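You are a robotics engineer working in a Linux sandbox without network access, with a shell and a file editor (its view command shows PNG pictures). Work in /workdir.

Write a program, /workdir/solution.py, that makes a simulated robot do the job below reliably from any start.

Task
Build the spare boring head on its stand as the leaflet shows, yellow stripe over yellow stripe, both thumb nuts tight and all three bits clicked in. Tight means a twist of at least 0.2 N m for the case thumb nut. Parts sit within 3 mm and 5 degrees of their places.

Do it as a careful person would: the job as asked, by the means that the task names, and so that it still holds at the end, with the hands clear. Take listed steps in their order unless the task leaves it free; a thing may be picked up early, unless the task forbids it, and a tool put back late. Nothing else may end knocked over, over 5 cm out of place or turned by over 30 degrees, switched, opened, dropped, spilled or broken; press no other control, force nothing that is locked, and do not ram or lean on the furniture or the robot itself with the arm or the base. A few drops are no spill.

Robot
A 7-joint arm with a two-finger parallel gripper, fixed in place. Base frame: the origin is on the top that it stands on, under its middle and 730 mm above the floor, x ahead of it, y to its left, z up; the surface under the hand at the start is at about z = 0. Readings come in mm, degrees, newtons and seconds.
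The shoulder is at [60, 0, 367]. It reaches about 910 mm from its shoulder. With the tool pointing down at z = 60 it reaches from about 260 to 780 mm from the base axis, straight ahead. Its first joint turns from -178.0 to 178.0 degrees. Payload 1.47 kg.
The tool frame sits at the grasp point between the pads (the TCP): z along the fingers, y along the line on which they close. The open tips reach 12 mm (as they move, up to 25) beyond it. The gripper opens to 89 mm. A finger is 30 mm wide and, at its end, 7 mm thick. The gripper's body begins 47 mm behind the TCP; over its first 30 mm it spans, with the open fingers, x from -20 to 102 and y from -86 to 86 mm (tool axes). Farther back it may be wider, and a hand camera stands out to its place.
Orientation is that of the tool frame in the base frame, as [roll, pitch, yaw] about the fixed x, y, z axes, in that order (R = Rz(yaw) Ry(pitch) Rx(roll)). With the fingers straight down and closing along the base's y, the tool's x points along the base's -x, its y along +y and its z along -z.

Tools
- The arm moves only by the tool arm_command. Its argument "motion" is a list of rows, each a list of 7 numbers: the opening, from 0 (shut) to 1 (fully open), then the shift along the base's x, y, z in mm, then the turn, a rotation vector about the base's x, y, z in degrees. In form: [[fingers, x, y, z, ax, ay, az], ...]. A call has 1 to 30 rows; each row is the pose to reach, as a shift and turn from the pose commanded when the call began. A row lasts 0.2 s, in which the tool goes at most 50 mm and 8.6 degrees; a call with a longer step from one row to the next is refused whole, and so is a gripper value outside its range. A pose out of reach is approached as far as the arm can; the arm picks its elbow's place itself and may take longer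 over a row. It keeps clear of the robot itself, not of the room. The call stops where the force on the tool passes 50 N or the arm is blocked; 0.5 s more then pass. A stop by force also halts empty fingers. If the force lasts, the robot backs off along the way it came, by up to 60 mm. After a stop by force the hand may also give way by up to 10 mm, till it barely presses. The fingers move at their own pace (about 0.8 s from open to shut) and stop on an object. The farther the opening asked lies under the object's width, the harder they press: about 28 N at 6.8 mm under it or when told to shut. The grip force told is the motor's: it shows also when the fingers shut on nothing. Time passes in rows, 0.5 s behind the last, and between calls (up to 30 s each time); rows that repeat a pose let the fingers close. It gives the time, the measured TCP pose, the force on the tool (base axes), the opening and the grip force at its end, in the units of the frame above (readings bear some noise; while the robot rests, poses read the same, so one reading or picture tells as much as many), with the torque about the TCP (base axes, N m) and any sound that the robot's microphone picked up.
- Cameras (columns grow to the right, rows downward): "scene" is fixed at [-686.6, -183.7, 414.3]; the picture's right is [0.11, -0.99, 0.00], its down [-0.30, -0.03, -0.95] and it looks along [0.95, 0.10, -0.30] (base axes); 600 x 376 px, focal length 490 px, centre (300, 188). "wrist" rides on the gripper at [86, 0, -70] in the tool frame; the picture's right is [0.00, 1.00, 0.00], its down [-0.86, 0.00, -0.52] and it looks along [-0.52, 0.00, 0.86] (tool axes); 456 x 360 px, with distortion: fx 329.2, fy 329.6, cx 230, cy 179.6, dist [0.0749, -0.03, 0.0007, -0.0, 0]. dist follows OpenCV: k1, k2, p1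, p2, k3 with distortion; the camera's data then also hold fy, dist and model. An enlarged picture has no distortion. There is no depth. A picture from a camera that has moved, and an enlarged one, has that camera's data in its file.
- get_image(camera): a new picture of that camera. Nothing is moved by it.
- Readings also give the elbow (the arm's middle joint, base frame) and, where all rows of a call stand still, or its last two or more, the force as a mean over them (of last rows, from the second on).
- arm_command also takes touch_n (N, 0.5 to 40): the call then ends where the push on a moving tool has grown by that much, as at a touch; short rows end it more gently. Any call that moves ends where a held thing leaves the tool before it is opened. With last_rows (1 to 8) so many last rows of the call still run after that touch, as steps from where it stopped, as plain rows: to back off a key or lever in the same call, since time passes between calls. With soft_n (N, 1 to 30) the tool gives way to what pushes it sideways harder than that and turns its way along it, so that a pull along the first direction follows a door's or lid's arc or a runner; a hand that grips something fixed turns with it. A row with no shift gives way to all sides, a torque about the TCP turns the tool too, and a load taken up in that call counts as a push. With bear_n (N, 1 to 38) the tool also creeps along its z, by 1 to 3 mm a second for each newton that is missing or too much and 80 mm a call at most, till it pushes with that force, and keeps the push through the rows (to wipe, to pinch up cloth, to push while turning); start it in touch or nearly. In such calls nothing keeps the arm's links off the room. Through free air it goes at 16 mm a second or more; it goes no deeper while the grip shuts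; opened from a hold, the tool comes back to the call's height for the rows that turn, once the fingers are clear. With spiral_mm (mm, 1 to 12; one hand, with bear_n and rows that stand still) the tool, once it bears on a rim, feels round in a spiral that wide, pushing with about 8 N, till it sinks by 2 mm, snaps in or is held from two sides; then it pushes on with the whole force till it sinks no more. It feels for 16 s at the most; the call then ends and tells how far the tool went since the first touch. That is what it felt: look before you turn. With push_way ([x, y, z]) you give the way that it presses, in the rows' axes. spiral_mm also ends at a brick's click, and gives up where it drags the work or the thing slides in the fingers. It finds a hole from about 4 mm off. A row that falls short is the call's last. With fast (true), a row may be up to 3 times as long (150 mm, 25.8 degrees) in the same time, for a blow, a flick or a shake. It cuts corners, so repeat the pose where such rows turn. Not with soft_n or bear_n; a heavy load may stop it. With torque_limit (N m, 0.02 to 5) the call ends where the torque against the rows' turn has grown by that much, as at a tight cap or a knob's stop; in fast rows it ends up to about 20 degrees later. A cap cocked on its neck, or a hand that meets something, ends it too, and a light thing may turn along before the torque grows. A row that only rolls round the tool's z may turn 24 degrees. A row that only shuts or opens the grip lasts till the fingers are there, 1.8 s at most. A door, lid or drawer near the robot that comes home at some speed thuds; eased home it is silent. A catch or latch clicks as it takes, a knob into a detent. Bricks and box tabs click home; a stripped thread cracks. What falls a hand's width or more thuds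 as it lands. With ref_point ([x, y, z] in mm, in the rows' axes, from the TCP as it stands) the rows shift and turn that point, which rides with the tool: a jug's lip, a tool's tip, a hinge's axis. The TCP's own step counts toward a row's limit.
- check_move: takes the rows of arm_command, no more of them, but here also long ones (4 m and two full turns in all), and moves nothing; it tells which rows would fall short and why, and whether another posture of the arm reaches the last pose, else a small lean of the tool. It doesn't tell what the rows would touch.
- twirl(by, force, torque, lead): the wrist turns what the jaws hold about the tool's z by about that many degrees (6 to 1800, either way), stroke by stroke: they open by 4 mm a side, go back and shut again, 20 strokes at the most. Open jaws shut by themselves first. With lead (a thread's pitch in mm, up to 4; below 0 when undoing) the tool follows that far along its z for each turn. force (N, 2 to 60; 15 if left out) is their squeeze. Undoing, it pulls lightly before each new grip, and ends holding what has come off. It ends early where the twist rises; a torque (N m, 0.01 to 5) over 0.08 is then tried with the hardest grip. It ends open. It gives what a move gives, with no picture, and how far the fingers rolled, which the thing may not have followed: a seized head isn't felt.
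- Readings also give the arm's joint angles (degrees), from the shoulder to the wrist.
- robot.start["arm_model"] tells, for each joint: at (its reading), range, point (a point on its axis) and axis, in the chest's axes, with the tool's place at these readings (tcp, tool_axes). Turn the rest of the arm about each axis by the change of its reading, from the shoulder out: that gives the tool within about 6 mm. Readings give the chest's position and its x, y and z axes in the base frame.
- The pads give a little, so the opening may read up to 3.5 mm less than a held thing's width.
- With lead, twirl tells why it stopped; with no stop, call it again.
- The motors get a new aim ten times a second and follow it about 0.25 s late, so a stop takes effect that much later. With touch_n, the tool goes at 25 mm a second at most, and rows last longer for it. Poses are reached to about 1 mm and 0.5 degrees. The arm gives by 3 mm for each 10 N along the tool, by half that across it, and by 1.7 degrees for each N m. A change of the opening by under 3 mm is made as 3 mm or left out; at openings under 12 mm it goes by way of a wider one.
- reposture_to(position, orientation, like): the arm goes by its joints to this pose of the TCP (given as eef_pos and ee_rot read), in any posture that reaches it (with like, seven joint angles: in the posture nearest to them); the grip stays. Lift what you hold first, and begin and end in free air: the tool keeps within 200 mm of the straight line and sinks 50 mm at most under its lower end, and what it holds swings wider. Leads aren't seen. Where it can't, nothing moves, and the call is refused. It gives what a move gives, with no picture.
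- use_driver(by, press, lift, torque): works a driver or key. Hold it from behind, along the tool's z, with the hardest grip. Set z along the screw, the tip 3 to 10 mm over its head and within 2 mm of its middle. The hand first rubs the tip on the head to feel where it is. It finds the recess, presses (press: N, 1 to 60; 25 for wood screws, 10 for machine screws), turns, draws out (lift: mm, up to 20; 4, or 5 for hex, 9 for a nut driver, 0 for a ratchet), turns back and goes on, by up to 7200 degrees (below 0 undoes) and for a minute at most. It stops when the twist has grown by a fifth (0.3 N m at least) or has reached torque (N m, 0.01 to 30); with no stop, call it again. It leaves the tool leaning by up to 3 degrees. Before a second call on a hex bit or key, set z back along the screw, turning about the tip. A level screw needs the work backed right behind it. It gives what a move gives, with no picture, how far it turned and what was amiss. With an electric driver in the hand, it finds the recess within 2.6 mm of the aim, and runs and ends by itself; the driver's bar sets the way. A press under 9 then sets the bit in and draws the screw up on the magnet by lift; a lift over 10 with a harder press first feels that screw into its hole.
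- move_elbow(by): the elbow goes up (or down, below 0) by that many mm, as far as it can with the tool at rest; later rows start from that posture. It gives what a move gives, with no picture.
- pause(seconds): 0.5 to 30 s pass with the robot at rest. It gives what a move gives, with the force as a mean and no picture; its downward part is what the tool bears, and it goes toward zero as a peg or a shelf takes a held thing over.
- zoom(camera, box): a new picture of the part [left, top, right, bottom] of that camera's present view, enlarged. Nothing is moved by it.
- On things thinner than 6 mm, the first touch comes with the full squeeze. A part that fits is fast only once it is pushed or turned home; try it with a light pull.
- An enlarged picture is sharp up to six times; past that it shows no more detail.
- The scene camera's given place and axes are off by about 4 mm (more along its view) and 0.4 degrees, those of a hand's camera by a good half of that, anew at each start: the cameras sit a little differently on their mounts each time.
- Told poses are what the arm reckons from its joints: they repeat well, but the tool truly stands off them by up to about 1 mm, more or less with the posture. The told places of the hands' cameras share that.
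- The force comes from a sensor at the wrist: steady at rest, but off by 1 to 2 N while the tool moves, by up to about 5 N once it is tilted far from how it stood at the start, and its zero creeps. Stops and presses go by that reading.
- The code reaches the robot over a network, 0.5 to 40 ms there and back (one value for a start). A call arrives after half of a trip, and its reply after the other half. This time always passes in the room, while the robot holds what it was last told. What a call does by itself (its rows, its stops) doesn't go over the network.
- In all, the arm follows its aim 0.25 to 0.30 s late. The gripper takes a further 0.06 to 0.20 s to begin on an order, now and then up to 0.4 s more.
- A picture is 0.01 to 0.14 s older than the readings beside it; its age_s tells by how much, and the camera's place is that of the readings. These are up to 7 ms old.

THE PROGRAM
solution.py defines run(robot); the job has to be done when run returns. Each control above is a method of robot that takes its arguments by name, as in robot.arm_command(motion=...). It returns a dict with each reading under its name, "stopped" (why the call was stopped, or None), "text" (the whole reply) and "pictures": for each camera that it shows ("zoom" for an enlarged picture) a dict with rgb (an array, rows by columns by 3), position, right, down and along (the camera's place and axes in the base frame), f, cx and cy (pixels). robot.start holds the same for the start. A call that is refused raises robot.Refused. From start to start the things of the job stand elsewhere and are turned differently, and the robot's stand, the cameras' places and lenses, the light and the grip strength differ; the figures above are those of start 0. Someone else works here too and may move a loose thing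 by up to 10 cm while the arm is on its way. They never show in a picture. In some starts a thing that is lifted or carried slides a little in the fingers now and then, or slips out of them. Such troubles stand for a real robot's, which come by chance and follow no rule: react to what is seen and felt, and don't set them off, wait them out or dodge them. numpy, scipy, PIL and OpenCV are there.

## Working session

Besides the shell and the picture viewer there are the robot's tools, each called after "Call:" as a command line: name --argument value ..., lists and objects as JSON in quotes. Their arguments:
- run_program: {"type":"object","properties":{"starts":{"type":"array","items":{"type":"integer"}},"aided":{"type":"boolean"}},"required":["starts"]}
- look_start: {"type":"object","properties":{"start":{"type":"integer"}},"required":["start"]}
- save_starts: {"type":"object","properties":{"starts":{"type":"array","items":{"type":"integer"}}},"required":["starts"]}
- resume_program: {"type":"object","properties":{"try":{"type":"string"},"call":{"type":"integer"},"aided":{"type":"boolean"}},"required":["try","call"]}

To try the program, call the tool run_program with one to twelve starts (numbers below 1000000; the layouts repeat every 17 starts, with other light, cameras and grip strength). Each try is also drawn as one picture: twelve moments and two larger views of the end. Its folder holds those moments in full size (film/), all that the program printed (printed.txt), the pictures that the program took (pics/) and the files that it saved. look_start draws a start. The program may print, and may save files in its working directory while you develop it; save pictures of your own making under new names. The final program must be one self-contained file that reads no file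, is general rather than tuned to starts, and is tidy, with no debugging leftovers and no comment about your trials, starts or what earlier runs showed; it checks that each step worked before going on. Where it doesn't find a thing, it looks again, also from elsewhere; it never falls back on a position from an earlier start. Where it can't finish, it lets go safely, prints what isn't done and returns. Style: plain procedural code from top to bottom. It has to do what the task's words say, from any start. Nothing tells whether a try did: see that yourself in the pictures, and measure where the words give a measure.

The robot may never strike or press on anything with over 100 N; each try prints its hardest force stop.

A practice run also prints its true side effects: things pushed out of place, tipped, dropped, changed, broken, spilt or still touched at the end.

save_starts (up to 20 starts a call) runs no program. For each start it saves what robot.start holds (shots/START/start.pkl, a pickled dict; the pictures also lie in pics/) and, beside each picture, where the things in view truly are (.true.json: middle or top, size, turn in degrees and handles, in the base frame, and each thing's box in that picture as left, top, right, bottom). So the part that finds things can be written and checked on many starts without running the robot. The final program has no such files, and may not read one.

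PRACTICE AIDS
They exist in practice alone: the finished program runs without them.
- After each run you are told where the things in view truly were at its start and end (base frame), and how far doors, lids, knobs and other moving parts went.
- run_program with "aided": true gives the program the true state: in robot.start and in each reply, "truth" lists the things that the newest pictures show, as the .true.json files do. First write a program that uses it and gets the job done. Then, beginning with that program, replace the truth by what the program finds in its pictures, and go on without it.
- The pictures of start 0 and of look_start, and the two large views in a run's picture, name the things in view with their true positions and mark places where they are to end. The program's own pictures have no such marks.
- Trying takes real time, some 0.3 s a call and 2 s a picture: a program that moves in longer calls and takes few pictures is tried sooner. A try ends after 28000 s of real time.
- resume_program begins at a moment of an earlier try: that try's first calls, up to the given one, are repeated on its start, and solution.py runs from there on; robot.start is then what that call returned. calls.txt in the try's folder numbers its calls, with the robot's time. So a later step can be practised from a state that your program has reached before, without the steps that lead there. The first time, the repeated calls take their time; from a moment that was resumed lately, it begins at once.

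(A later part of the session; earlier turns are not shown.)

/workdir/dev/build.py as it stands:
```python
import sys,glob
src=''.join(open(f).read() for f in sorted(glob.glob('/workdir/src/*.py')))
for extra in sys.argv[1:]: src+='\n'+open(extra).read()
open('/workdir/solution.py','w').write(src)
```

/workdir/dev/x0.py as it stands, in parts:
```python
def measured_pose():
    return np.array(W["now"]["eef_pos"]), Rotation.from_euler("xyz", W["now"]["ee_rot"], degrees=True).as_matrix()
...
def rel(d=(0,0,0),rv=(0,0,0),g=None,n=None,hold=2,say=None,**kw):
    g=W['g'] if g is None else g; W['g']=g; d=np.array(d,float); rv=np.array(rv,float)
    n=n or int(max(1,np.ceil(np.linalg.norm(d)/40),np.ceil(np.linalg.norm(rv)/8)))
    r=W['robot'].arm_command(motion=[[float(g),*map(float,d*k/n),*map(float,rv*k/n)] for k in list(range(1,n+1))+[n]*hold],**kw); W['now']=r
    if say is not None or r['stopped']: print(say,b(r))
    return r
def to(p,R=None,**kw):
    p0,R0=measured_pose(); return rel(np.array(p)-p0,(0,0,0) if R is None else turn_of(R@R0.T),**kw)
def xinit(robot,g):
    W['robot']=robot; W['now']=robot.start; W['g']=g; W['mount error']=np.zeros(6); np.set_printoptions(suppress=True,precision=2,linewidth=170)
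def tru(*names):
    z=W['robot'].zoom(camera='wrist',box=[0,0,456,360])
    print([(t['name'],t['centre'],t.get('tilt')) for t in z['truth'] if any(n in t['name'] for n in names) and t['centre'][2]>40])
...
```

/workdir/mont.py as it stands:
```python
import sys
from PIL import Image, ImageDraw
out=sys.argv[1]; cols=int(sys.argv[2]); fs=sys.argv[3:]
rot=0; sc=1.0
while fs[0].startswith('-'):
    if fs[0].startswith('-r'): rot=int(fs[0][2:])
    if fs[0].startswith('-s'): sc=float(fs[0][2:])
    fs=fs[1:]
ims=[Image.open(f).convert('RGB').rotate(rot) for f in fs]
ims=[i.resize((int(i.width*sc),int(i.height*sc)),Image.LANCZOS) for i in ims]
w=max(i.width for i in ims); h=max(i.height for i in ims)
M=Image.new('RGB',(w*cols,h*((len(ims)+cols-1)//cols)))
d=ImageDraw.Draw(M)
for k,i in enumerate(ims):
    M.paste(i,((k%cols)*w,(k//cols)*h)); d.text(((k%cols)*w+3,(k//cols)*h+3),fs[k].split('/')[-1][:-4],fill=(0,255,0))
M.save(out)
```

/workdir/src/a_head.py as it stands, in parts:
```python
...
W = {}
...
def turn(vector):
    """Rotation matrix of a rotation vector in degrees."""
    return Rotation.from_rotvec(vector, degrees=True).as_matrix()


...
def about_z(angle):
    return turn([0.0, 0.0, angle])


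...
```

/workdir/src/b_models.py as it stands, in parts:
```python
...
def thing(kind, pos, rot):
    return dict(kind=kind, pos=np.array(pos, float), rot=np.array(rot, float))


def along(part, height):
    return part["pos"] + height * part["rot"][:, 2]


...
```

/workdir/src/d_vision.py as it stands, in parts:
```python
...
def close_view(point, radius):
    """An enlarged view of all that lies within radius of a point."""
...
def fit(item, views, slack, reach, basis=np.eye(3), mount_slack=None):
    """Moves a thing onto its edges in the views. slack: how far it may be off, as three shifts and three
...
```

Call:
resume_program --try "009_start11" --call 119 --aided true

```text
start 11: the program ran to its end; ended at 190 s after 19 calls; force stops 1, the hardest at 50 N; side effects: head bearing1 is still touched; picture: runs/013_start11/film.png
truly, at the start (base frame, mm): bronze bush middle [615.0, -36.0, 9.0], turned -2.0 degrees; side spindle middle [689.0, -342.0, 30.0], turned 128.0 degrees; needle bearing middle [270.0, -335.0, 6.0], turned -155.0 degrees; bronze bush middle [552.0, -284.0, 9.0], turned -74.0 degrees; drive spindle middle [432.0, -407.0, 34.0], turned -155.0 degrees; needle bearing middle [383.0, -388.0, 6.0], turned 7.0 degrees; bronze bush middle [554.0, -399.0, 9.0], turned -153.0 degrees; side spindle middle [493.0, -377.0, 30.0], turned 88.0 degrees; needle bearing middle [275.0, -395.0, 6.0], turned -58.0 degrees; dowel pin middle [655.0, -407.0, 14.0], turned -51.0 degrees; dowel pin middle [634.0, -353.0, 14.0], turned 119.0 degrees; gear case middle [259.0, -84.0, 20.0], turned -156.0 degrees; case thumb nut middle [511.0, -175.0, 9.0], turned 19.0 degrees; case thumb nut middle [576.0, -350.0, 9.0], turned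 120.0 degrees; dowel drill middle [202.0, -323.0, 34.0], turned 100.0 degrees; hinge cup bit middle [74.0, -204.0, 12.0], turned -105.0 degrees
truly, at the end (base frame, mm): bronze bush middle [615.0, -36.0, 9.0], turned -2.0 degrees; side spindle middle [689.0, -342.0, 30.0], turned 128.0 degrees; needle bearing middle [270.0, -335.0, 6.0], turned -155.0 degrees; drive spindle middle [400.0, -262.0, 75.0], turned -147.0 degrees; needle bearing middle [400.0, -263.0, 110.0], turned 32.0 degrees; bronze bush middle [424.0, -255.0, 56.0], turned -135.0 degrees; side spindle middle [424.0, -255.0, 80.0], turned 102.0 degrees; needle bearing middle [275.0, -395.0, 6.0], turned -58.0 degrees; dowel pin middle [350.0, -246.0, 58.0], turned -56.0 degrees; dowel pin middle [450.0, -270.0, 58.0], turned 124.0 degrees; gear case middle [259.0, -84.0, 20.0], turned -156.0 degrees; case thumb nut middle [511.0, -175.0, 9.0], turned 19.0 degrees; case thumb nut middle [576.0, -350.0, 9.0], turned 120.0 degrees; dowel drill middle [202.0, -323.0, 34.0], turned 100.0 degrees; hinge cup bit middle [74.0, -204.0, 12.0], turned -105.0 degrees; dowel drill middle [148.0, -333.0, 34.0], turned 100.0 degrees
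aligned p[400.9, -261.4, 135.7] r[179.9, 0.2, -0.2] F[0.2, 0.1, -0.1] M[-0.04, 0.03, 0.0] w20.9 gf28.1 ['mean force: [0.26, -0.04, -0.04]']
open p[400.9, -261.4, 135.7] r[179.9, 0.2, -0.2] F[0.3, 0.0, 0.2] M[-0.02, 0.05, 0.0] w25.6 gf0.0 ['mean force: [0.22, 0.07, 0.01]']
[('drive spindle', [400.0, -262.0, 75.0], 1), ('needle bearing', [400.0, -262.0, 112.0], 5)]
shut p[400.9, -261.4, 135.7] r[179.9, 0.2, -0.2] F[0.1, 0.1, 0.0] M[-0.05, 0.03, 0.0] w20.9 gf28.0 ['mean force: [0.19, 0.09, 0.09]']
0 p[401.3, -261.9, 135.8] r[179.9, 0.2, 9.9] F[-0.7, 0.4, 4.1] M[0.06, 0.08, 0.0] w20.9 gf27.8 ['mean force: [-0.83, 0.36, 4.33]']
1 p[401.3, -262.0, 134.9] r[179.9, 0.1, 19.8] F[-1.7, 1.9, 7.2] M[0.03, 0.11, -0.01] w20.9 gf27.8 ['mean force: [-1.74, 1.74, 6.97]']
2 p[402.3, -262.4, 134.4] r[179.8, 0.1, 10.1] F[-1.8, 2.2, 9.4] M[0.06, 0.07, 0.01] w20.5 gf27.6 ['mean force: [-1.75, 2.0, 9.56]']
3 p[402.2, -262.2, 132.9] r[179.7, 0.0, -0.1] F[-1.2, 0.7, 9.0] M[0.04, 0.05, 0.01] w20.5 gf27.9 ['mean force: [-1.33, 1.17, 9.72]']
4 p[402.2, -262.3, 132.4] r[179.7, 0.0, 9.7] F[-3.1, 1.9, 12.3] M[0.09, 0.12, 0.0] w20.5 gf28.2 ['mean force: [-3.13, 1.84, 12.42]']
5 p[402.4, -262.5, 131.1] r[179.9, 0.1, 19.9] F[-2.4, 2.1, 15.2] M[0.1, 0.13, -0.01] w20.5 gf27.8 ['mean force: [-2.42, 2.12, 15.21]']
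[('drive spindle', [401.0, -262.0, 75.0], 2), ('needle bearing', [401.0, -263.0, 108.0], 4)]
up p[402.4, -262.5, 131.1] r[179.9, 0.1, 19.9] F[-1.6, 1.5, 11.9] M[0.08, 0.06, 0.0] w20.5 gf27.7 ['mean force: [-1.5, 1.4, 11.94]']
up p[402.2, -262.4, 131.1] r[179.8, 0.1, 19.9] F[0.0, 0.2, 7.2] M[0.04, -0.01, 0.01] w20.5 gf27.5 ['mean force: [-0.04, 0.19, 7.24]']
up p[401.9, -262.2, 131.0] r[179.8, 0.0, 19.9] F[1.5, -0.7, 3.0] M[-0.05, -0.06, 0.01] w20.5 gf27.7 ['mean force: [1.42, -0.97, 2.92]']
up p[400.5, -261.9, 131.7] r[-179.8, 0.3, 19.8] F[-0.1, -0.3, 0.2] M[0.03, 0.0, 0.01] w20.5 gf27.5 ['mean force: [0.31, -0.24, 0.17]']
up p[400.9, -262.0, 133.8] r[-179.9, 0.3, 19.8] F[0.3, -0.3, 0.1] M[0.03, 0.01, 0.0] w20.5 gf28.8 ['mean force: [0.24, -0.17, -0.02]']
[('drive spindle', [400.0, -262.0, 75.0], 1), ('needle bearing', [400.0, -263.0, 110.0], 5)]
```

```bash
cd /workdir; cat > dev/x1.py <<'E'
def s(r): return f"{r['eef_pos']} {r['ft_force']} {r['moment'][:2]}"
def run(robot):
    xinit(robot,0.0); rel()
    p,R=measured_pose()
    v=close_view(p+[0,0,-32],22)
    be=fit(thing('bearing',p+[0,0,-27.4],np.eye(3)),[v],(1,1,0.2,1,1,0),1.5)
    sp=fit(thing('drive spindle',[399.65,-261.6,42],np.eye(3)),[v],(1.5,1.5,0,0,0,0),1.5)
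    d=along(sp,68)-be['pos']; top=p+d
    def back():
        for k in range(12):
            if W['now']['ft_force'][2]<1 and W['now']['eef_pos'][2]>top[2]+1: break
            rel([0,0,5])
        to(top+[0,0,2],R); to(top+[0,0,2],R); rel([0,0,-4],n=3)
    print('A own nulling'); back(); 
    for k in range(14):
        f=np.array(W['now']['ft_force'])
        r=rel([0.6*f[0],0.6*f[1],-2.5 if f[2]<8 else 0]); print(s(r))
    tru('bear','drive')
    print('B soft'); back()
    for k in range(2): rel(n=10,hold=0,bear_n=8,soft_n=1,say='soft')
    tru('bear','drive')
    print('C spiral'); back()
    rel(n=10,hold=0,bear_n=14,spiral_mm=3,say='spiral'); print(W['now']['text'].split('\n')[-1])
    tru('bear','drive')
E
python3 dev/build.py dev/x0.py dev/x1.py
```

```text
(no output)
```

Call:
resume_program --try "009_start11" --call 119 --aided true

```text
start 11: the program ran to its end; ended at 226 s after 37 calls; force stops 0; side effects: head bearing1 is still touched; picture: runs/014_start11/film.png
truly, at the start (base frame, mm): bronze bush middle [615.0, -36.0, 9.0], turned -2.0 degrees; side spindle middle [689.0, -342.0, 30.0], turned 128.0 degrees; needle bearing middle [270.0, -335.0, 6.0], turned -155.0 degrees; bronze bush middle [552.0, -284.0, 9.0], turned -74.0 degrees; drive spindle middle [432.0, -407.0, 34.0], turned -155.0 degrees; needle bearing middle [383.0, -388.0, 6.0], turned 7.0 degrees; bronze bush middle [554.0, -399.0, 9.0], turned -153.0 degrees; side spindle middle [493.0, -377.0, 30.0], turned 88.0 degrees; needle bearing middle [275.0, -395.0, 6.0], turned -58.0 degrees; dowel pin middle [655.0, -407.0, 14.0], turned -51.0 degrees; dowel pin middle [634.0, -353.0, 14.0], turned 119.0 degrees; gear case middle [259.0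, -84.0, 20.0], turned -156.0 degrees; case thumb nut middle [511.0, -175.0, 9.0], turned 19.0 degrees; case thumb nut middle [576.0, -350.0, 9.0], turned 120.0 degrees; dowel drill middle [202.0, -323.0, 34.0], turned 100.0 degrees; hinge cup bit middle [74.0, -204.0, 12.0], turned -105.0 degrees
truly, at the end (base frame, mm): bronze bush middle [615.0, -36.0, 9.0], turned -2.0 degrees; side spindle middle [689.0, -342.0, 30.0], turned 128.0 degrees; needle bearing middle [270.0, -335.0, 6.0], turned -155.0 degrees; drive spindle middle [401.0, -261.0, 75.0], turned -153.0 degrees; needle bearing middle [402.0, -262.0, 108.0], turned 13.0 degrees; bronze bush middle [424.0, -255.0, 56.0], turned -135.0 degrees; side spindle middle [425.0, -255.0, 80.0], turned 103.0 degrees; needle bearing middle [275.0, -395.0, 6.0], turned -58.0 degrees; dowel pin middle [350.0, -246.0, 58.0], turned -56.0 degrees; dowel pin middle [450.0, -270.0, 58.0], turned 124.0 degrees; gear case middle [259.0, -84.0, 20.0], turned -156.0 degrees; case thumb nut middle [511.0, -175.0, 9.0], turned 19.0 degrees; case thumb nut middle [576.0, -350.0, 9.0], turned 120.0 degrees; dowel drill middle [202.0, -323.0, 34.0], turned 100.0 degrees; hinge cup bit middle [74.0, -204.0, 12.0], turned -105.0 degrees; dowel drill middle [148.0, -333.0, 34.0], turned 100.0 degrees
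A own nulling
[400.9, -261.9, 134.3] [-0.8, 0.2, 2.8] [0.06, -0.01]
[401.0, -262.1, 133.8] [-0.5, 1.0, 5.9] [0.07, -0.01]
[401.4, -261.9, 131.9] [-0.7, 0.4, 7.3] [0.03, 0.06]
[401.4, -261.9, 131.9] [-1.3, 1.3, 12.1] [0.08, 0.09]
[401.3, -261.8, 131.8] [0.2, 1.1, 11.4] [0.06, 0.06]
[401.2, -261.7, 131.8] [0.5, -0.4, 10.9] [0.0, 0.06]
[401.2, -261.7, 131.8] [0.4, -0.3, 10.8] [0.01, 0.05]
[401.3, -261.6, 131.7] [-1.3, -0.3, 11.4] [0.04, 0.07]
[401.3, -261.7, 131.6] [0.2, 0.9, 11.3] [0.07, 0.04]
[401.2, -261.6, 131.6] [0.3, -0.7, 10.5] [0.04, 0.03]
[401.2, -261.6, 131.6] [0.3, 0.7, 11.2] [0.08, 0.02]
[401.2, -261.5, 131.5] [0.3, -0.7, 10.7] [0.04, 0.04]
[401.3, -261.6, 131.4] [-1.1, 1.1, 11.6] [0.08, 0.1]
[401.2, -261.6, 131.5] [0.2, -0.8, 10.8] [0.06, 0.03]
[('drive spindle', [400.0, -261.0, 75.0], 1), ('needle bearing', [401.0, -262.0, 110.0], 1)]
B soft
soft p[401.5, -261.2, 131.9] r[179.7, -0.1, -0.2] F[-0.3, 0.0, 7.3] M[0.03, 0.03, -0.01] w20.9 gf27.8 ['mean force: [-0.82, 0.45, 5.98]']
soft p[401.5, -261.2, 131.9] r[179.7, -0.1, -0.2] F[-0.2, -0.3, 7.3] M[0.01, 0.02, 0.02] w20.9 gf28.1 ['mean force: [-0.47, -0.06, 7.84]']
[('drive spindle', [400.0, -261.0, 75.0], 0), ('needle bearing', [401.0, -262.0, 111.0], 0)]
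C spiral
spiral p[402.5, -261.5, 128.0] r[-179.9, 0.3, 0.6] F[-2.8, 0.9, 9.5] M[0.06, 0.18, -0.03] w20.5 gf27.6 ['mean force: [-0.5, 0.74, 7.69]', 'the tool went since the first touch: [0.8, 0.3, -4.6]']
stops so far: 1, the hardest at 50 N
[('drive spindle', [401.0, -261.0, 75.0], 1), ('needle bearing', [402.0, -262.0, 108.0], 2)]
```

```bash
cd /workdir; cat > dev/x1.py <<'E'
def run(robot):
    xinit(robot,0.0); rel()
    p,R=measured_pose()
    v=close_view(p+[0,0,-32],22)
    be=fit(thing('bearing',p+[0,0,-27.4],np.eye(3)),[v],(1,1,0.2,1,1,0),1.5)
    sp=fit(thing('drive spindle',[399.65,-261.6,42],np.eye(3)),[v],(1.5,1.5,0,0,0,0),1.5)
    d=along(sp,68)-be['pos']; top=p+d; off=be['pos']-p
    def attempt(dx,dy,yaw,tx=0,ty=0):
        for k in range(12):
            if W['now']['ft_force'][2]<1 and W['now']['eef_pos'][2]>top[2]+1: break
            rel([0,0,8],hold=0)
        T=turn([tx,ty,0])@about_z(yaw); q=top+off-T@off
        to(q+[0,0,2],T@R); to(q+[0,0,2],T@R); rel([0,0,-4],n=3,hold=0); rel([dx,dy,0],hold=1)
        r=robot.arm_command(motion=[[0,0,0,-1.0*(k+1),0,0,0] for k in range(30)],touch_n=4); W['now']=r
        print(dx,dy,yaw,tx,ty,'depth %.1f'%(top[2]-r['eef_pos'][2]),r['eef_pos'][:2],r['ft_force'])
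    for yaw in range(-20,25,5): attempt(0,0,yaw)
    for dx,dy in((1,0),(-1,0),(0,1),(0,-1)): attempt(dx,dy,0)
    for tx,ty in((2,0),(-2,0),(0,2),(0,-2)): attempt(0,0,0,tx,ty)
E
python3 dev/build.py dev/x0.py dev/x1.py
```

```text
(no output)
```

Call:
resume_program --try "009_start11" --call 119

```text
start 11: the program ran to its end; ended at 282 s after 103 calls; force stops 0; side effects: head bearing1 is still touched; picture: runs/015_start11/film.png
truly, at the start (base frame, mm): bronze bush middle [615.0, -36.0, 9.0], turned -2.0 degrees; side spindle middle [689.0, -342.0, 30.0], turned 128.0 degrees; needle bearing middle [270.0, -335.0, 6.0], turned -155.0 degrees; bronze bush middle [552.0, -284.0, 9.0], turned -74.0 degrees; drive spindle middle [432.0, -407.0, 34.0], turned -155.0 degrees; needle bearing middle [383.0, -388.0, 6.0], turned 7.0 degrees; bronze bush middle [554.0, -399.0, 9.0], turned -153.0 degrees; side spindle middle [493.0, -377.0, 30.0], turned 88.0 degrees; needle bearing middle [275.0, -395.0, 6.0], turned -58.0 degrees; dowel pin middle [655.0, -407.0, 14.0], turned -51.0 degrees; dowel pin middle [634.0, -353.0, 14.0], turned 119.0 degrees; gear case middle [259.0, -84.0, 20.0], turned -156.0 degrees; case thumb nut middle [511.0, -175.0, 9.0], turned 19.0 degrees; case thumb nut middle [576.0, -350.0, 9.0], turned 120.0 degrees; dowel drill middle [202.0, -323.0, 34.0], turned 100.0 degrees; hinge cup bit middle [74.0, -204.0, 12.0], turned -105.0 degrees
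truly, at the end (base frame, mm): bronze bush middle [615.0, -36.0, 9.0], turned -2.0 degrees; side spindle middle [689.0, -342.0, 30.0], turned 128.0 degrees; needle bearing middle [270.0, -335.0, 6.0], turned -155.0 degrees; drive spindle middle [400.0, -261.0, 75.0], turned -160.0 degrees; needle bearing middle [400.0, -262.0, 112.0], turned 8.0 degrees; bronze bush middle [424.0, -255.0, 56.0], turned -135.0 degrees; side spindle middle [424.0, -255.0, 80.0], turned 102.0 degrees; needle bearing middle [275.0, -395.0, 6.0], turned -58.0 degrees; dowel pin middle [350.0, -246.0, 58.0], turned -56.0 degrees; dowel pin middle [450.0, -270.0, 58.0], turned 124.0 degrees; gear case middle [259.0, -84.0, 20.0], turned -156.0 degrees; case thumb nut middle [511.0, -175.0, 9.0], turned 19.0 degrees; case thumb nut middle [576.0, -350.0, 9.0], turned 120.0 degrees; dowel drill middle [202.0, -323.0, 34.0], turned 100.0 degrees; hinge cup bit middle [74.0, -204.0, 12.0], turned -105.0 degrees; dowel drill middle [148.0, -333.0, 34.0], turned 100.0 degrees
0 0 -20 0 0 depth 3.3 [400.6, -262.2] [0.4, -0.4, 0.2]
0 0 -15 0 0 depth 3.3 [400.6, -261.7] [0.5, -0.7, 0.4]
0 0 -10 0 0 depth 3.4 [401.1, -261.6] [0.2, -0.1, 0.5]
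0 0 -5 0 0 depth 3.6 [400.9, -261.9] [-0.1, 0.1, 0.5]
0 0 0 0 0 depth 3.3 [401.6, -261.4] [-0.3, -0.2, 0.3]
0 0 5 0 0 depth 3.3 [400.8, -261.1] [0.4, -0.1, 0.4]
0 0 10 0 0 depth 3.2 [401.2, -261.5] [0.0, 0.1, 0.0]
0 0 15 0 0 depth 3.2 [401.2, -261.8] [0.0, 0.5, 0.3]
0 0 20 0 0 depth 3.3 [401.3, -260.7] [0.1, -0.3, 0.3]
1 0 0 0 0 depth 2.9 [401.9, -261.8] [0.2, 0.0, 0.1]
-1 0 0 0 0 depth 4.3 [399.8, -261.5] [0.4, -0.5, 1.1]
0 1 0 0 0 depth 2.7 [401.2, -261.1] [-0.3, -0.4, 0.2]
0 -1 0 0 0 depth 2.3 [400.6, -263.1] [0.2, 0.3, 0.4]
0 0 0 2 0 depth 3.8 [400.7, -262.3] [-0.3, -0.4, -0.2]
0 0 0 -2 0 depth 3.7 [400.7, -260.2] [0.0, -0.2, 0.6]
0 0 0 0 2 depth 3.2 [401.8, -261.9] [0.1, 0.2, -0.1]
0 0 0 0 -2 depth 3.9 [400.0, -261.6] [-0.3, 0.0, 0.1]
```

```bash
cd /workdir; cat > dev/x1.py <<'E'
def s(r): return f"{r['eef_pos']} {r['ft_force']} w{r['grip_width']}"+''.join(l for l in r['text'].split('\n') if 'sound' in l or 'click' in l)
def run(robot):
    xinit(robot,0.0); rel()
    p,R=measured_pose()
    v=close_view(p+[0,0,-32],22)
    be=fit(thing('bearing',p+[0,0,-27.4],np.eye(3)),[v],(1,1,0.2,1,1,0),1.5)
    sp=fit(thing('drive spindle',[399.65,-261.6,42],np.eye(3)),[v],(1.5,1.5,0,0,0,0),1.5)
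    d=along(sp,68)-be['pos']; top=p+d; print(top)
    rel(d+[0,0,2]); rel([0,0,-4],n=3)
    def push(n,lim):
        for k in range(n):
            f=np.array(W['now']['ft_force']); e=top-np.array(W['now']['eef_pos'])
            r=rel([0.7*e[0]-0.3,0.7*e[1]+0.25,-3],hold=2); 
            z=robot.zoom(camera='wrist',box=[100,150,360,355])
            print(s(r),[(t['centre'][2],t['tilt']) for t in z['truth'] if 'bear' in t['name'] and t['centre'][2]>40])
            if r['ft_force'][2]>lim: break
    push(10,21)
    rel([0,0,6]); rel(g=26/89,hold=3); to([top[0],top[1],143]); rel(g=17/89,hold=4,say='straddle')
    push(22,42)
E
python3 dev/build.py dev/x0.py dev/x1.py
```

```text
(no output)
```

Call:
resume_program --try "009_start11" --call 119 --aided true

```text
start 11: the program ran to its end; ended at 203 s after 48 calls; force stops 0; side effects: head spindle1 is still touched; head bearing1 is still touched; head spindle2 is still touched; picture: runs/016_start11/film.png
truly, at the start (base frame, mm): bronze bush middle [615.0, -36.0, 9.0], turned -2.0 degrees; side spindle middle [689.0, -342.0, 30.0], turned 128.0 degrees; needle bearing middle [270.0, -335.0, 6.0], turned -155.0 degrees; bronze bush middle [552.0, -284.0, 9.0], turned -74.0 degrees; drive spindle middle [432.0, -407.0, 34.0], turned -155.0 degrees; needle bearing middle [383.0, -388.0, 6.0], turned 7.0 degrees; bronze bush middle [554.0, -399.0, 9.0], turned -153.0 degrees; side spindle middle [493.0, -377.0, 30.0], turned 88.0 degrees; needle bearing middle [275.0, -395.0, 6.0], turned -58.0 degrees; dowel pin middle [655.0, -407.0, 14.0], turned -51.0 degrees; dowel pin middle [634.0, -353.0, 14.0], turned 119.0 degrees; gear case middle [259.0, -84.0, 20.0], turned -156.0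 degrees; case thumb nut middle [511.0, -175.0, 9.0], turned 19.0 degrees; case thumb nut middle [576.0, -350.0, 9.0], turned 120.0 degrees; dowel drill middle [202.0, -323.0, 34.0], turned 100.0 degrees; hinge cup bit middle [74.0, -204.0, 12.0], turned -105.0 degrees
truly, at the end (base frame, mm): bronze bush middle [615.0, -36.0, 9.0], turned -2.0 degrees; side spindle middle [689.0, -342.0, 30.0], turned 128.0 degrees; needle bearing middle [270.0, -335.0, 6.0], turned -155.0 degrees; bronze bush middle [400.0, -261.0, 56.0], turned -75.0 degrees; drive spindle middle [401.0, -262.0, 75.0], turned -159.0 degrees; needle bearing middle [402.0, -262.0, 102.0], turned 14.0 degrees; bronze bush middle [424.0, -255.0, 56.0], turned -135.0 degrees; side spindle middle [425.0, -255.0, 80.0], turned 102.0 degrees; needle bearing middle [275.0, -395.0, 6.0], turned -58.0 degrees; dowel pin middle [350.0, -246.0, 58.0], turned -56.0 degrees; dowel pin middle [450.0, -270.0, 58.0], turned 124.0 degrees; gear case middle [259.0, -84.0, 20.0], turned -156.0 degrees; case thumb nut middle [511.0, -175.0, 9.0], turned 19.0 degrees; case thumb nut middle [576.0, -350.0, 9.0], turned 120.0 degrees; dowel drill middle [202.0, -323.0, 34.0], turned 100.0 degrees; hinge cup bit middle [74.0, -204.0, 12.0], turned -105.0 degrees
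[ 400.68 -261.52  137.35]
[400.6, -261.7, 133.7] [1.6, -0.4, 2.6] w20.9 [(113.0, 0)]
[400.4, -261.6, 132.5] [0.6, -1.1, 6.1] w20.9 [(111.0, 0)]
[400.7, -261.5, 131.8] [-1.3, 0.7, 10.9] w20.9 [(111.0, 0)]
[401.2, -261.8, 129.8] [-1.8, 1.1, 13.4] w20.9 [(109.0, 0)]
[401.2, -262.1, 129.3] [-2.2, 2.4, 17.2] w20.9 [(108.0, 1)]
[401.4, -261.8, 126.2] [-0.9, 0.6, 16.6] w20.5 [(107.0, 1)]
[401.5, -261.8, 124.6] [-0.7, 1.1, 20.1] w20.5 [(107.0, 1)]
[400.8, -261.4, 121.8] [0.6, 0.3, 19.0] w20.5 [(106.0, 1)]
[400.8, -261.5, 119.8] [0.2, 1.4, 20.4] w20.5 [(105.0, 1)]
[400.5, -261.2, 116.8] [1.7, 0.1, 20.4] w20.5 [(103.0, 1)]
straddle p[396.7, -259.3, 137.1] r[-179.9, 0.3, -0.2] F[0.3, -0.3, 0.0] M[0.03, 0.05, 0.0] w17.3 gf0.1 ['mean force: [0.24, -0.28, -0.04]']
[399.0, -260.6, 134.6] [0.1, -0.1, -0.3] w17.3 [(103.0, 2)]
[400.5, -261.4, 133.7] [-1.6, 0.5, 4.6] w17.3 [(103.0, 3)]
[400.6, -261.5, 133.6] [-2.7, 0.9, 9.7] w17.3 [(103.0, 3)]
[401.5, -262.1, 133.6] [-4.4, 2.0, 16.1] w17.6 [(103.0, 4)]
[401.7, -261.7, 132.9] [-3.8, 2.9, 20.8] w12.2 [(102.0, 2)]
[401.7, -262.0, 132.8] [-3.7, 3.6, 25.0] w13.0 [(102.0, 2)]
[401.7, -262.0, 132.6] [-5.2, 4.1, 31.1] w14.4 [(102.0, 2)]
[401.7, -262.0, 132.6] [-6.0, 4.9, 36.9] w14.4 [(102.0, 2)]
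[401.6, -262.0, 132.5] [-5.1, 6.0, 41.9] w15.1 [(102.0, 2)]
[401.7, -261.9, 132.4] [-7.3, 6.5, 48.3] w15.5 [(102.0, 2)]
```

```bash
cd /workdir; ls pics runs/002_start1/pics runs/003_start0/pics runs/004_start7/pics runs/006_start11/pics runs/007_start11/pics | grep -v json | tr '\n' ' '; grep -A1 -E '^(drive|side)$' runs/009_start11/printed.txt | cut -c1-130
```

```text
pics: m.png ov0.png ov1.png ov2.png  runs/002_start1/pics: 000_scene.png 000_wrist.png  runs/003_start0/pics: 000_scene.png 000_wrist.png 001_zoom.png 002_zoom.png 003_zoom.png 004_zoom.png 005_zoom.png 006_zoom.png 007_zoom.png  runs/004_start7/pics: 000_scene.png 000_wrist.png 002_zoom.png 003_zoom.png 004_zoom.png 005_zoom.png 006_zoom.png 007_zoom.png 008_zoom.png 009_zoom.png 010_zoom.png 011_zoom.png 012_zoom.png 013_zoom.png 014_zoom.png 015_zoom.png 016_zoom.png 017_zoom.png 018_zoom.png 019_zoom.png  runs/006_start11/pics: 000_scene.png 000_wrist.png 001_zoom.png 004_zoom.png 007_zoom.png 009_zoom.png 011_zoom.png 014_zoom.png 018_zoom.png 020_zoom.png  runs/007_start11/pics: 000_scene.png 000_wrist.png 005_zoom.png 007_zoom.png 010_zoom.png 012_zoom.png 014_zoom.png 017_zoom.png 019_zoom.png 023_zoom.png 025_zoom.png 028_zoom.png 030_zoom.png 032_zoom.png 035_zoom.png 037_zoom.png 041_zoom.png 043_zoom.png 045_zoom.png 048_zoom.png drive
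  grip t114.3 p[432.3, -407.2, 70.7] r[180.0, -0.2, 0.0] F[0.0, 0.4, 0.1] M[-0.04, 0.01, 0.01] w14.8 gf27.9 ['mean force: [-0.01, 
--
side
  grip t138.3 p[493.6, -376.3, 62.6] r[179.9, -0.2, 0.0] F[0.1, 0.4, 0.4] M[-0.02, 0.02, 0.01] w14.8 gf27.7 ['mean force: [-0.05, 
```

```bash
cd /workdir; python3 mont.py pics/m.png 6 -s0.55 $(ls runs/004_start7/pics/0*_zoom.png); python3 mont.py pics/n.png 4 -s0.8 $(ls runs/016_start11/pics/*.png | sed -n '2p;6p;11p;13p;15p;16p;18p;21p')
```

```text
(no output)
```

View /workdir/pics/m.png

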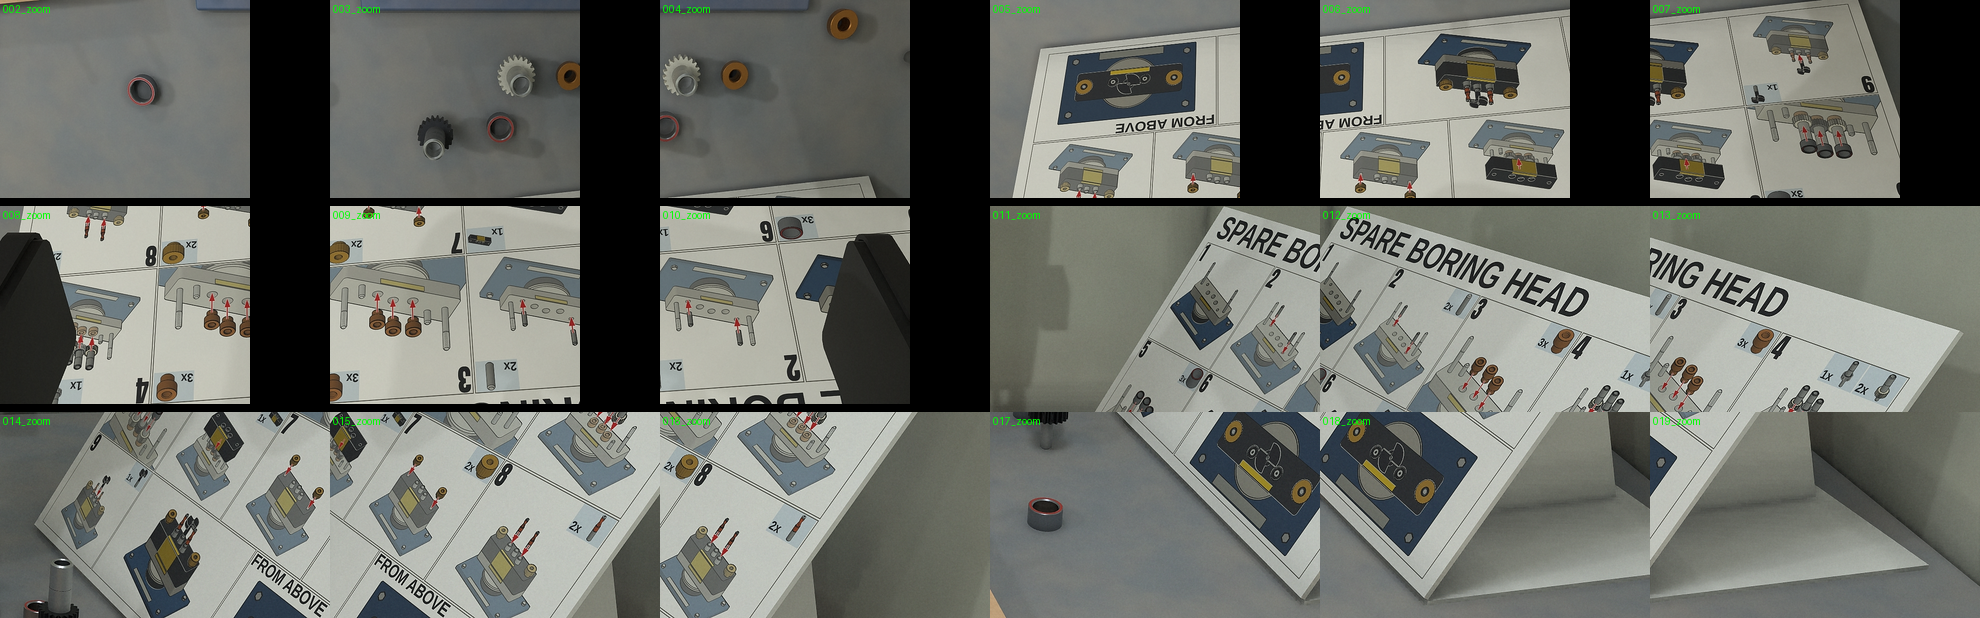

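View /workdir/pics/n.png

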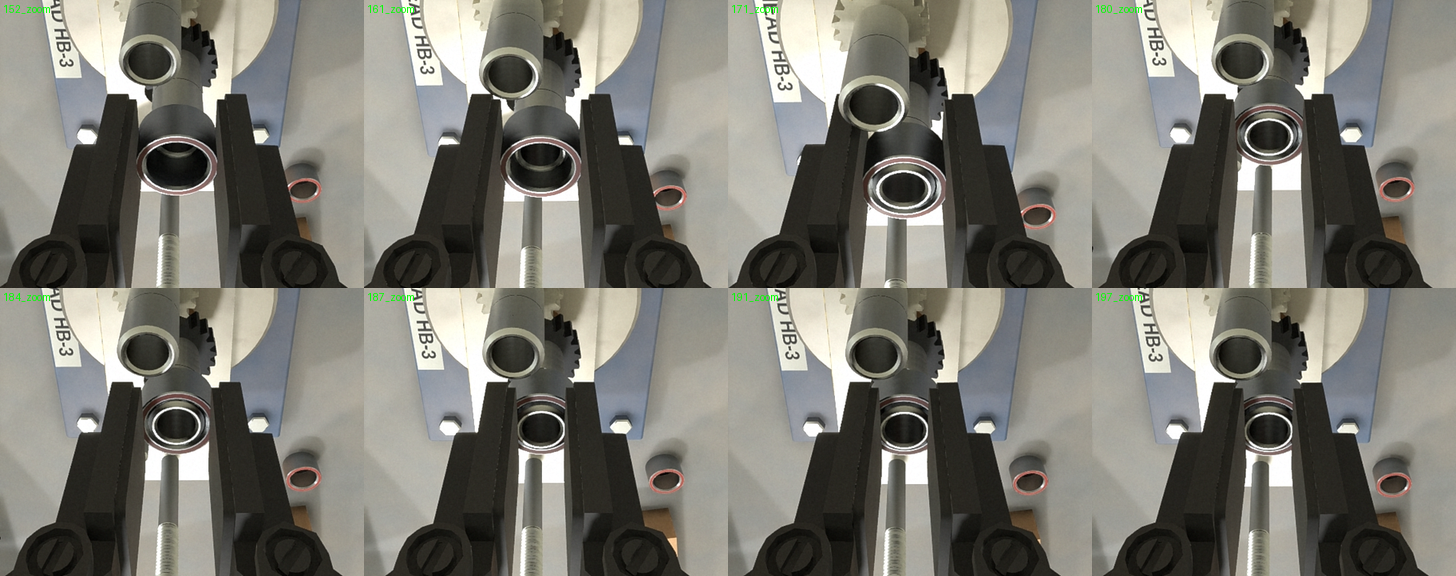

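```bash
cd /workdir; python3 -c "
import cv2,numpy as np
a=cv2.imread('runs/004_start7/pics/006_zoom.png')[200:360,280:456][::-1,::-1]
b=cv2.imread('runs/004_start7/pics/007_zoom.png')[160:320,160:370][::-1,::-1]
c=cv2.imread('runs/004_start7/pics/014_zoom.png')[0:160,230:400]
cv2.imwrite('pics/m.png',cv2.resize(np.hstack([b,a,c]),None,fx=3.3,fy=3.3,interpolation=cv2.INTER_CUBIC))"
```

```text
(no output)
```

View /workdir/pics/m.png

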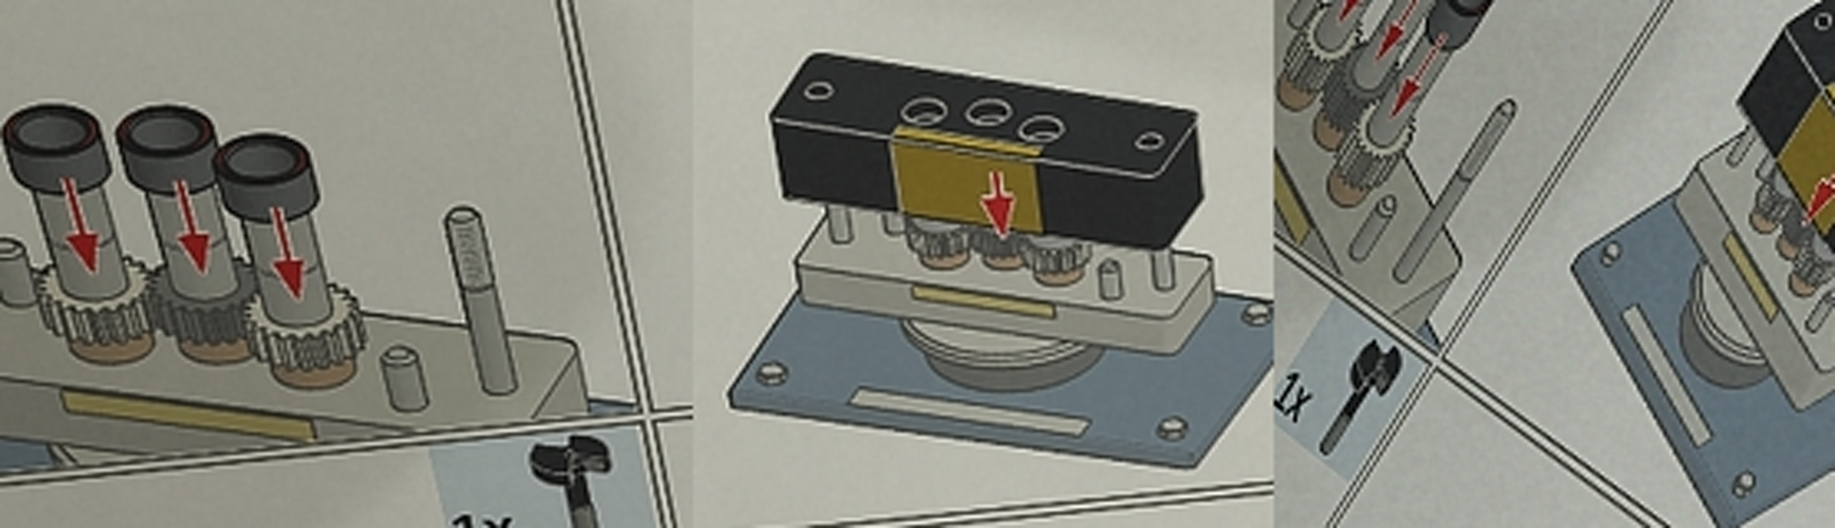

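```bash
cd /workdir; grep -n "" runs/016_start11/calls.txt | sed -n '140,150p' | tr '\n' ';'; cat > dev/x1.py <<'E'
def s(r): return f"{r['eef_pos']} {r['ft_force']} w{r['grip_width']} gf{r['grip_force']}"+''.join(l for l in r['text'].split('\n') if 'sound' in l or 'click' in l)
def run(robot):
    top=np.array([400.68,-261.52,137.35]); xinit(robot,26/89)
    rel([0,0,10]); to([top[0],top[1],140]); to([top[0],top[1],140]); rel(g=16.2/89,hold=4,say='straddle')
    for k in range(22):
        e=top-np.array(W['now']['eef_pos'])
        r=rel([0.7*e[0]-0.2,0.7*e[1]+0.15,-3],hold=2,g=W['now']['grip_width']/89)
        z=robot.zoom(camera='wrist',box=[100,150,360,355])
        print(s(r),[(t['centre'][2],t['tilt']) for t in z['truth'] if 'bear' in t['name'] and t['centre'][2]>40])
        if r['ft_force'][2]>42: break
E
python3 dev/build.py dev/x0.py dev/x1.py
```

```text
140:140 182.2 s arm_command;141:141 182.2 s zoom;142:142 183.4 s arm_command;143:143 183.4 s zoom;144:144 184.6 s arm_command;145:145 186.5 s arm_command;146:146 187.7 s arm_command;147:147 189.4 s arm_command;148:148 190.6 s arm_command;149:149 190.6 s zoom;150:150 191.8 s arm_command;
```

Call:
resume_program --try "016_start11" --call 145 --aided true

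```text
start 11: the program ran to its end; ended at 206 s after 28 calls; force stops 0; side effects: head bearing1 is still touched; head bearing1 does not stay where it was left; picture: runs/017_start11/film.png
truly, at the start (base frame, mm): bronze bush middle [615.0, -36.0, 9.0], turned -2.0 degrees; side spindle middle [689.0, -342.0, 30.0], turned 128.0 degrees; needle bearing middle [270.0, -335.0, 6.0], turned -155.0 degrees; bronze bush middle [552.0, -284.0, 9.0], turned -74.0 degrees; drive spindle middle [432.0, -407.0, 34.0], turned -155.0 degrees; needle bearing middle [383.0, -388.0, 6.0], turned 7.0 degrees; bronze bush middle [554.0, -399.0, 9.0], turned -153.0 degrees; side spindle middle [493.0, -377.0, 30.0], turned 88.0 degrees; needle bearing middle [275.0, -395.0, 6.0], turned -58.0 degrees; dowel pin middle [655.0, -407.0, 14.0], turned -51.0 degrees; dowel pin middle [634.0, -353.0, 14.0], turned 119.0 degrees; gear case middle [259.0, -84.0, 20.0], turned -156.0 degrees; case thumb nut middle [511.0, -175.0, 9.0], turned 19.0 degrees; case thumb nut middle [576.0, -350.0, 9.0], turned 120.0 degrees; dowel drill middle [202.0, -323.0, 34.0], turned 100.0 degrees; hinge cup bit middle [74.0, -204.0, 12.0], turned -105.0 degrees
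truly, at the end (base frame, mm): bronze bush middle [615.0, -36.0, 9.0], turned -2.0 degrees; side spindle middle [689.0, -342.0, 30.0], turned 128.0 degrees; needle bearing middle [270.0, -335.0, 6.0], turned -155.0 degrees; bronze bush middle [400.0, -261.0, 56.0], turned -75.0 degrees; drive spindle middle [401.0, -261.0, 75.0], turned -161.0 degrees; needle bearing middle [401.0, -261.0, 97.0], turned 13.0 degrees; bronze bush middle [424.0, -255.0, 56.0], turned -135.0 degrees; side spindle middle [424.0, -255.0, 80.0], turned 102.0 degrees; needle bearing middle [275.0, -395.0, 6.0], turned -58.0 degrees; dowel pin middle [350.0, -246.0, 58.0], turned -56.0 degrees; dowel pin middle [450.0, -270.0, 58.0], turned 124.0 degrees; gear case middle [259.0, -84.0, 20.0], turned -156.0 degrees; case thumb nut middle [511.0, -175.0, 9.0], turned 19.0 degrees; case thumb nut middle [576.0, -350.0, 9.0], turned 120.0 degrees; dowel drill middle [202.0, -323.0, 34.0], turned 100.0 degrees; hinge cup bit middle [74.0, -204.0, 12.0], turned -105.0 degrees
straddle p[400.9, -261.9, 139.4] r[-179.9, 0.3, -0.2] F[0.2, -0.3, -0.2] M[0.02, 0.03, 0.0] w16.6 gf0.2 ['mean force: [0.38, -0.29, -0.16]']
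[401.2, -260.8, 136.4] [0.2, 0.1, -0.1] w16.6 gf0.2 [(103.0, 2)]
[399.8, -261.5, 133.7] [-0.4, 0.2, 0.8] w16.6 gf0.5 [(103.0, 2)]
[400.2, -261.7, 133.5] [-1.7, 1.1, 6.5] w16.6 gf0.1 [(103.0, 2)]
[401.4, -261.9, 133.7] [-3.2, 1.7, 12.5] w16.9 gf0.8 [(103.0, 4)]
[401.5, -262.2, 133.0] [-3.5, 2.5, 16.8] w17.3 gf2.2 [(103.0, 3)]
[401.5, -262.0, 132.6] [-4.3, 2.3, 21.8] w17.3 gf3.6 [(102.0, 4)]
[401.4, -261.8, 132.5] [-4.9, 3.5, 27.4] w17.3 gf3.2 [(102.0, 4)]
[401.7, -261.9, 132.1] [-6.6, 5.2, 33.9] w18.0 gf4.4 [(102.0, 4)]
[401.5, -261.9, 131.5] [-7.5, 6.7, 38.9] w18.4 gf5.6 [(102.0, 4)]
[401.2, -261.4, 128.8] [-6.6, 5.3, 38.7] w18.7 gf7.0 [(99.0, 4)]
[401.2, -261.4, 126.7] [-6.6, 6.7, 40.6] w18.7 gf7.2 [(97.0, 4)]
[400.8, -259.8, 124.7] [-5.5, 9.6, 43.0] w24.5 gf16.0 [(97.0, 3)]
```

```bash
cd /workdir; tail -4 runs/017_start11/calls.txt | tr '\n' ';'; cat > dev/x1.py <<'E'
def s(r): return f"{r['eef_pos']} {r['ft_force']} w{r['grip_width']} gf{r['grip_force']}"+''.join(l for l in r['text'].split('\n') if 'sound' in l or 'click' in l)
def run(robot):
    top=np.array([400.68,-261.52,137.35]); xinit(robot,19/89)
    def tell(r,t=''):
        z=robot.zoom(camera='wrist',box=[100,150,360,355])
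        print(t,s(r),[(t['centre'],t['tilt']) for t in z['truth'] if ('bear' in t['name'] or 'drive' in t['name']) and t['centre'][2]>40])
    tell(rel([3,-2,16],g=W['now']['grip_width']/89),'up'); tell(rel([0,0,8]),'up'); tell(rel(g=27/89,hold=12),'wait')
    to([top[0],top[1],118]); to([top[0],top[1],116]); tell(rel(g=0,hold=3),'grip')
    for k in range(3): tell(rel([0,0,2]),'pull')
    for k in range(14):
        f=np.array(W['now']['ft_force'])
        tell(rel([0.5*f[0]-0.4,0.5*f[1]+0.3,-2.5],hold=2),'push')
E
python3 dev/build.py dev/x0.py dev/x1.py
```

```text
170 204.6 s arm_command;171 204.6 s zoom;172 206.3 s arm_command;173 206.3 s zoom;
```

Call:
resume_program --try "017_start11" --call 171 --aided true

```text
start 11: the program ran to its end; ended at 234 s after 44 calls; force stops 0; side effects: head spindle1 is still touched; head bearing1 is still touched; picture: runs/018_start11/film.png
truly, at the start (base frame, mm): bronze bush middle [615.0, -36.0, 9.0], turned -2.0 degrees; side spindle middle [689.0, -342.0, 30.0], turned 128.0 degrees; needle bearing middle [270.0, -335.0, 6.0], turned -155.0 degrees; bronze bush middle [552.0, -284.0, 9.0], turned -74.0 degrees; drive spindle middle [432.0, -407.0, 34.0], turned -155.0 degrees; needle bearing middle [383.0, -388.0, 6.0], turned 7.0 degrees; bronze bush middle [554.0, -399.0, 9.0], turned -153.0 degrees; side spindle middle [493.0, -377.0, 30.0], turned 88.0 degrees; needle bearing middle [275.0, -395.0, 6.0], turned -58.0 degrees; dowel pin middle [655.0, -407.0, 14.0], turned -51.0 degrees; dowel pin middle [634.0, -353.0, 14.0], turned 119.0 degrees; gear case middle [259.0, -84.0, 20.0], turned -156.0 degrees; case thumb nut middle [511.0, -175.0, 9.0], turned 19.0 degrees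; case thumb nut middle [576.0, -350.0, 9.0], turned 120.0 degrees; dowel drill middle [202.0, -323.0, 34.0], turned 100.0 degrees; hinge cup bit middle [74.0, -204.0, 12.0], turned -105.0 degrees
truly, at the end (base frame, mm): bronze bush middle [615.0, -36.0, 9.0], turned -2.0 degrees; side spindle middle [689.0, -342.0, 30.0], turned 128.0 degrees; needle bearing middle [270.0, -335.0, 6.0], turned -155.0 degrees; bronze bush middle [400.0, -261.0, 56.0], turned -75.0 degrees; drive spindle middle [400.0, -261.0, 75.0], turned -160.0 degrees; needle bearing middle [400.0, -261.0, 97.0], turned 15.0 degrees; bronze bush middle [424.0, -255.0, 56.0], turned -135.0 degrees; side spindle middle [424.0, -255.0, 80.0], turned 102.0 degrees; needle bearing middle [275.0, -395.0, 6.0], turned -58.0 degrees; dowel pin middle [350.0, -246.0, 58.0], turned -56.0 degrees; dowel pin middle [450.0, -270.0, 58.0], turned 124.0 degrees; gear case middle [259.0, -84.0, 20.0], turned -156.0 degrees; case thumb nut middle [511.0, -175.0, 9.0], turned 19.0 degrees; case thumb nut middle [576.0, -350.0, 9.0], turned 120.0 degrees; dowel drill middle [202.0, -323.0, 34.0], turned 100.0 degrees; hinge cup bit middle [74.0, -204.0, 12.0], turned -105.0 degrees
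up [400.2, -261.4, 127.1] [0.5, 0.6, 8.8] w17.3 gf3.4 [([400.0, -261.0, 75.0], 0), ([400.0, -261.0, 97.0], 4)]
up [398.2, -260.3, 130.2] [0.2, 0.3, 0.0] w19.4 gf0.0 [([400.0, -261.0, 75.0], 0), ([400.0, -261.0, 97.0], 4)]
wait [398.2, -260.4, 130.2] [0.0, 0.1, 0.1] w26.6 gf0.1 [([400.0, -261.0, 75.0], 0), ([400.0, -261.0, 97.0], 4)]
grip [400.8, -261.6, 115.9] [0.3, -0.2, 0.8] w20.5 gf28.6 [([400.0, -261.0, 75.0], 1), ([400.0, -262.0, 97.0], 1)]
pull [400.6, -261.5, 117.5] [0.0, 0.1, -0.7] w20.5 gf28.2 [([400.0, -261.0, 75.0], 1), ([400.0, -262.0, 99.0], 1)]
pull [400.6, -261.5, 119.5] [0.0, 0.1, 0.3] w20.5 gf27.3 [([400.0, -261.0, 75.0], 0), ([400.0, -262.0, 101.0], 1)]
pull [400.6, -261.6, 121.1] [0.6, -0.3, -0.4] w20.5 gf27.6 [([400.0, -261.0, 75.0], 0), ([400.0, -262.0, 103.0], 1)]
push [400.9, -261.8, 121.1] [-0.9, 0.9, 4.3] w20.5 gf28.4 [([400.0, -261.0, 75.0], 0), ([400.0, -262.0, 103.0], 1)]
push [400.8, -261.7, 121.0] [0.1, 0.6, 7.2] w20.5 gf27.5 [([400.0, -261.0, 75.0], 0), ([400.0, -262.0, 102.0], 1)]
push [401.1, -261.8, 121.0] [-2.2, 2.0, 14.0] w20.5 gf27.4 [([401.0, -262.0, 75.0], 1), ([401.0, -262.0, 102.0], 1)]
push [400.9, -261.5, 120.9] [-1.1, 0.0, 16.2] w20.5 gf28.0 [([401.0, -261.0, 75.0], 0), ([401.0, -262.0, 102.0], 1)]
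push [401.0, -261.4, 120.4] [-0.9, 0.3, 19.0] w20.5 gf27.9 [([401.0, -261.0, 75.0], 0), ([401.0, -262.0, 102.0], 1)]
push [400.9, -261.2, 118.1] [0.0, 0.5, 19.0] w20.5 gf28.0 [([401.0, -261.0, 75.0], 0), ([401.0, -262.0, 102.0], 1)]
push [401.0, -261.4, 116.0] [-0.3, 0.8, 20.1] w20.2 gf28.3 [([401.0, -261.0, 75.0], 0), ([401.0, -262.0, 102.0], 1)]
push [400.8, -261.2, 114.0] [0.7, -0.6, 20.0] w20.2 gf27.9 [([401.0, -261.0, 75.0], 0), ([401.0, -261.0, 102.0], 1)]
push [400.7, -261.1, 111.7] [1.1, -1.1, 20.5] w20.2 gf27.8 [([400.0, -261.0, 75.0], 0), ([401.0, -261.0, 101.0], 1)]
push [400.3, -261.1, 108.3] [0.9, 0.7, 20.3] w20.2 gf27.6 [([400.0, -261.0, 75.0], 0), ([400.0, -261.0, 100.0], 1)]
push [400.4, -261.5, 106.3] [0.8, -0.6, 20.3] w20.2 gf27.8 [([400.0, -261.0, 75.0], 0), ([400.0, -261.0, 100.0], 1)]
push [400.4, -261.1, 103.7] [1.0, -1.0, 20.5] w20.2 gf28.1 [([400.0, -261.0, 75.0], 0), ([400.0, -261.0, 99.0], 1)]
push [400.4, -261.1, 101.1] [-0.1, -0.9, 20.3] w20.2 gf27.6 [([400.0, -261.0, 75.0], 0), ([400.0, -261.0, 98.0], 1)]
push [400.3, -261.2, 100.2] [0.3, -0.4, 22.6] w20.2 gf28.5 [([400.0, -261.0, 75.0], 0), ([400.0, -261.0, 97.0], 1)]
```

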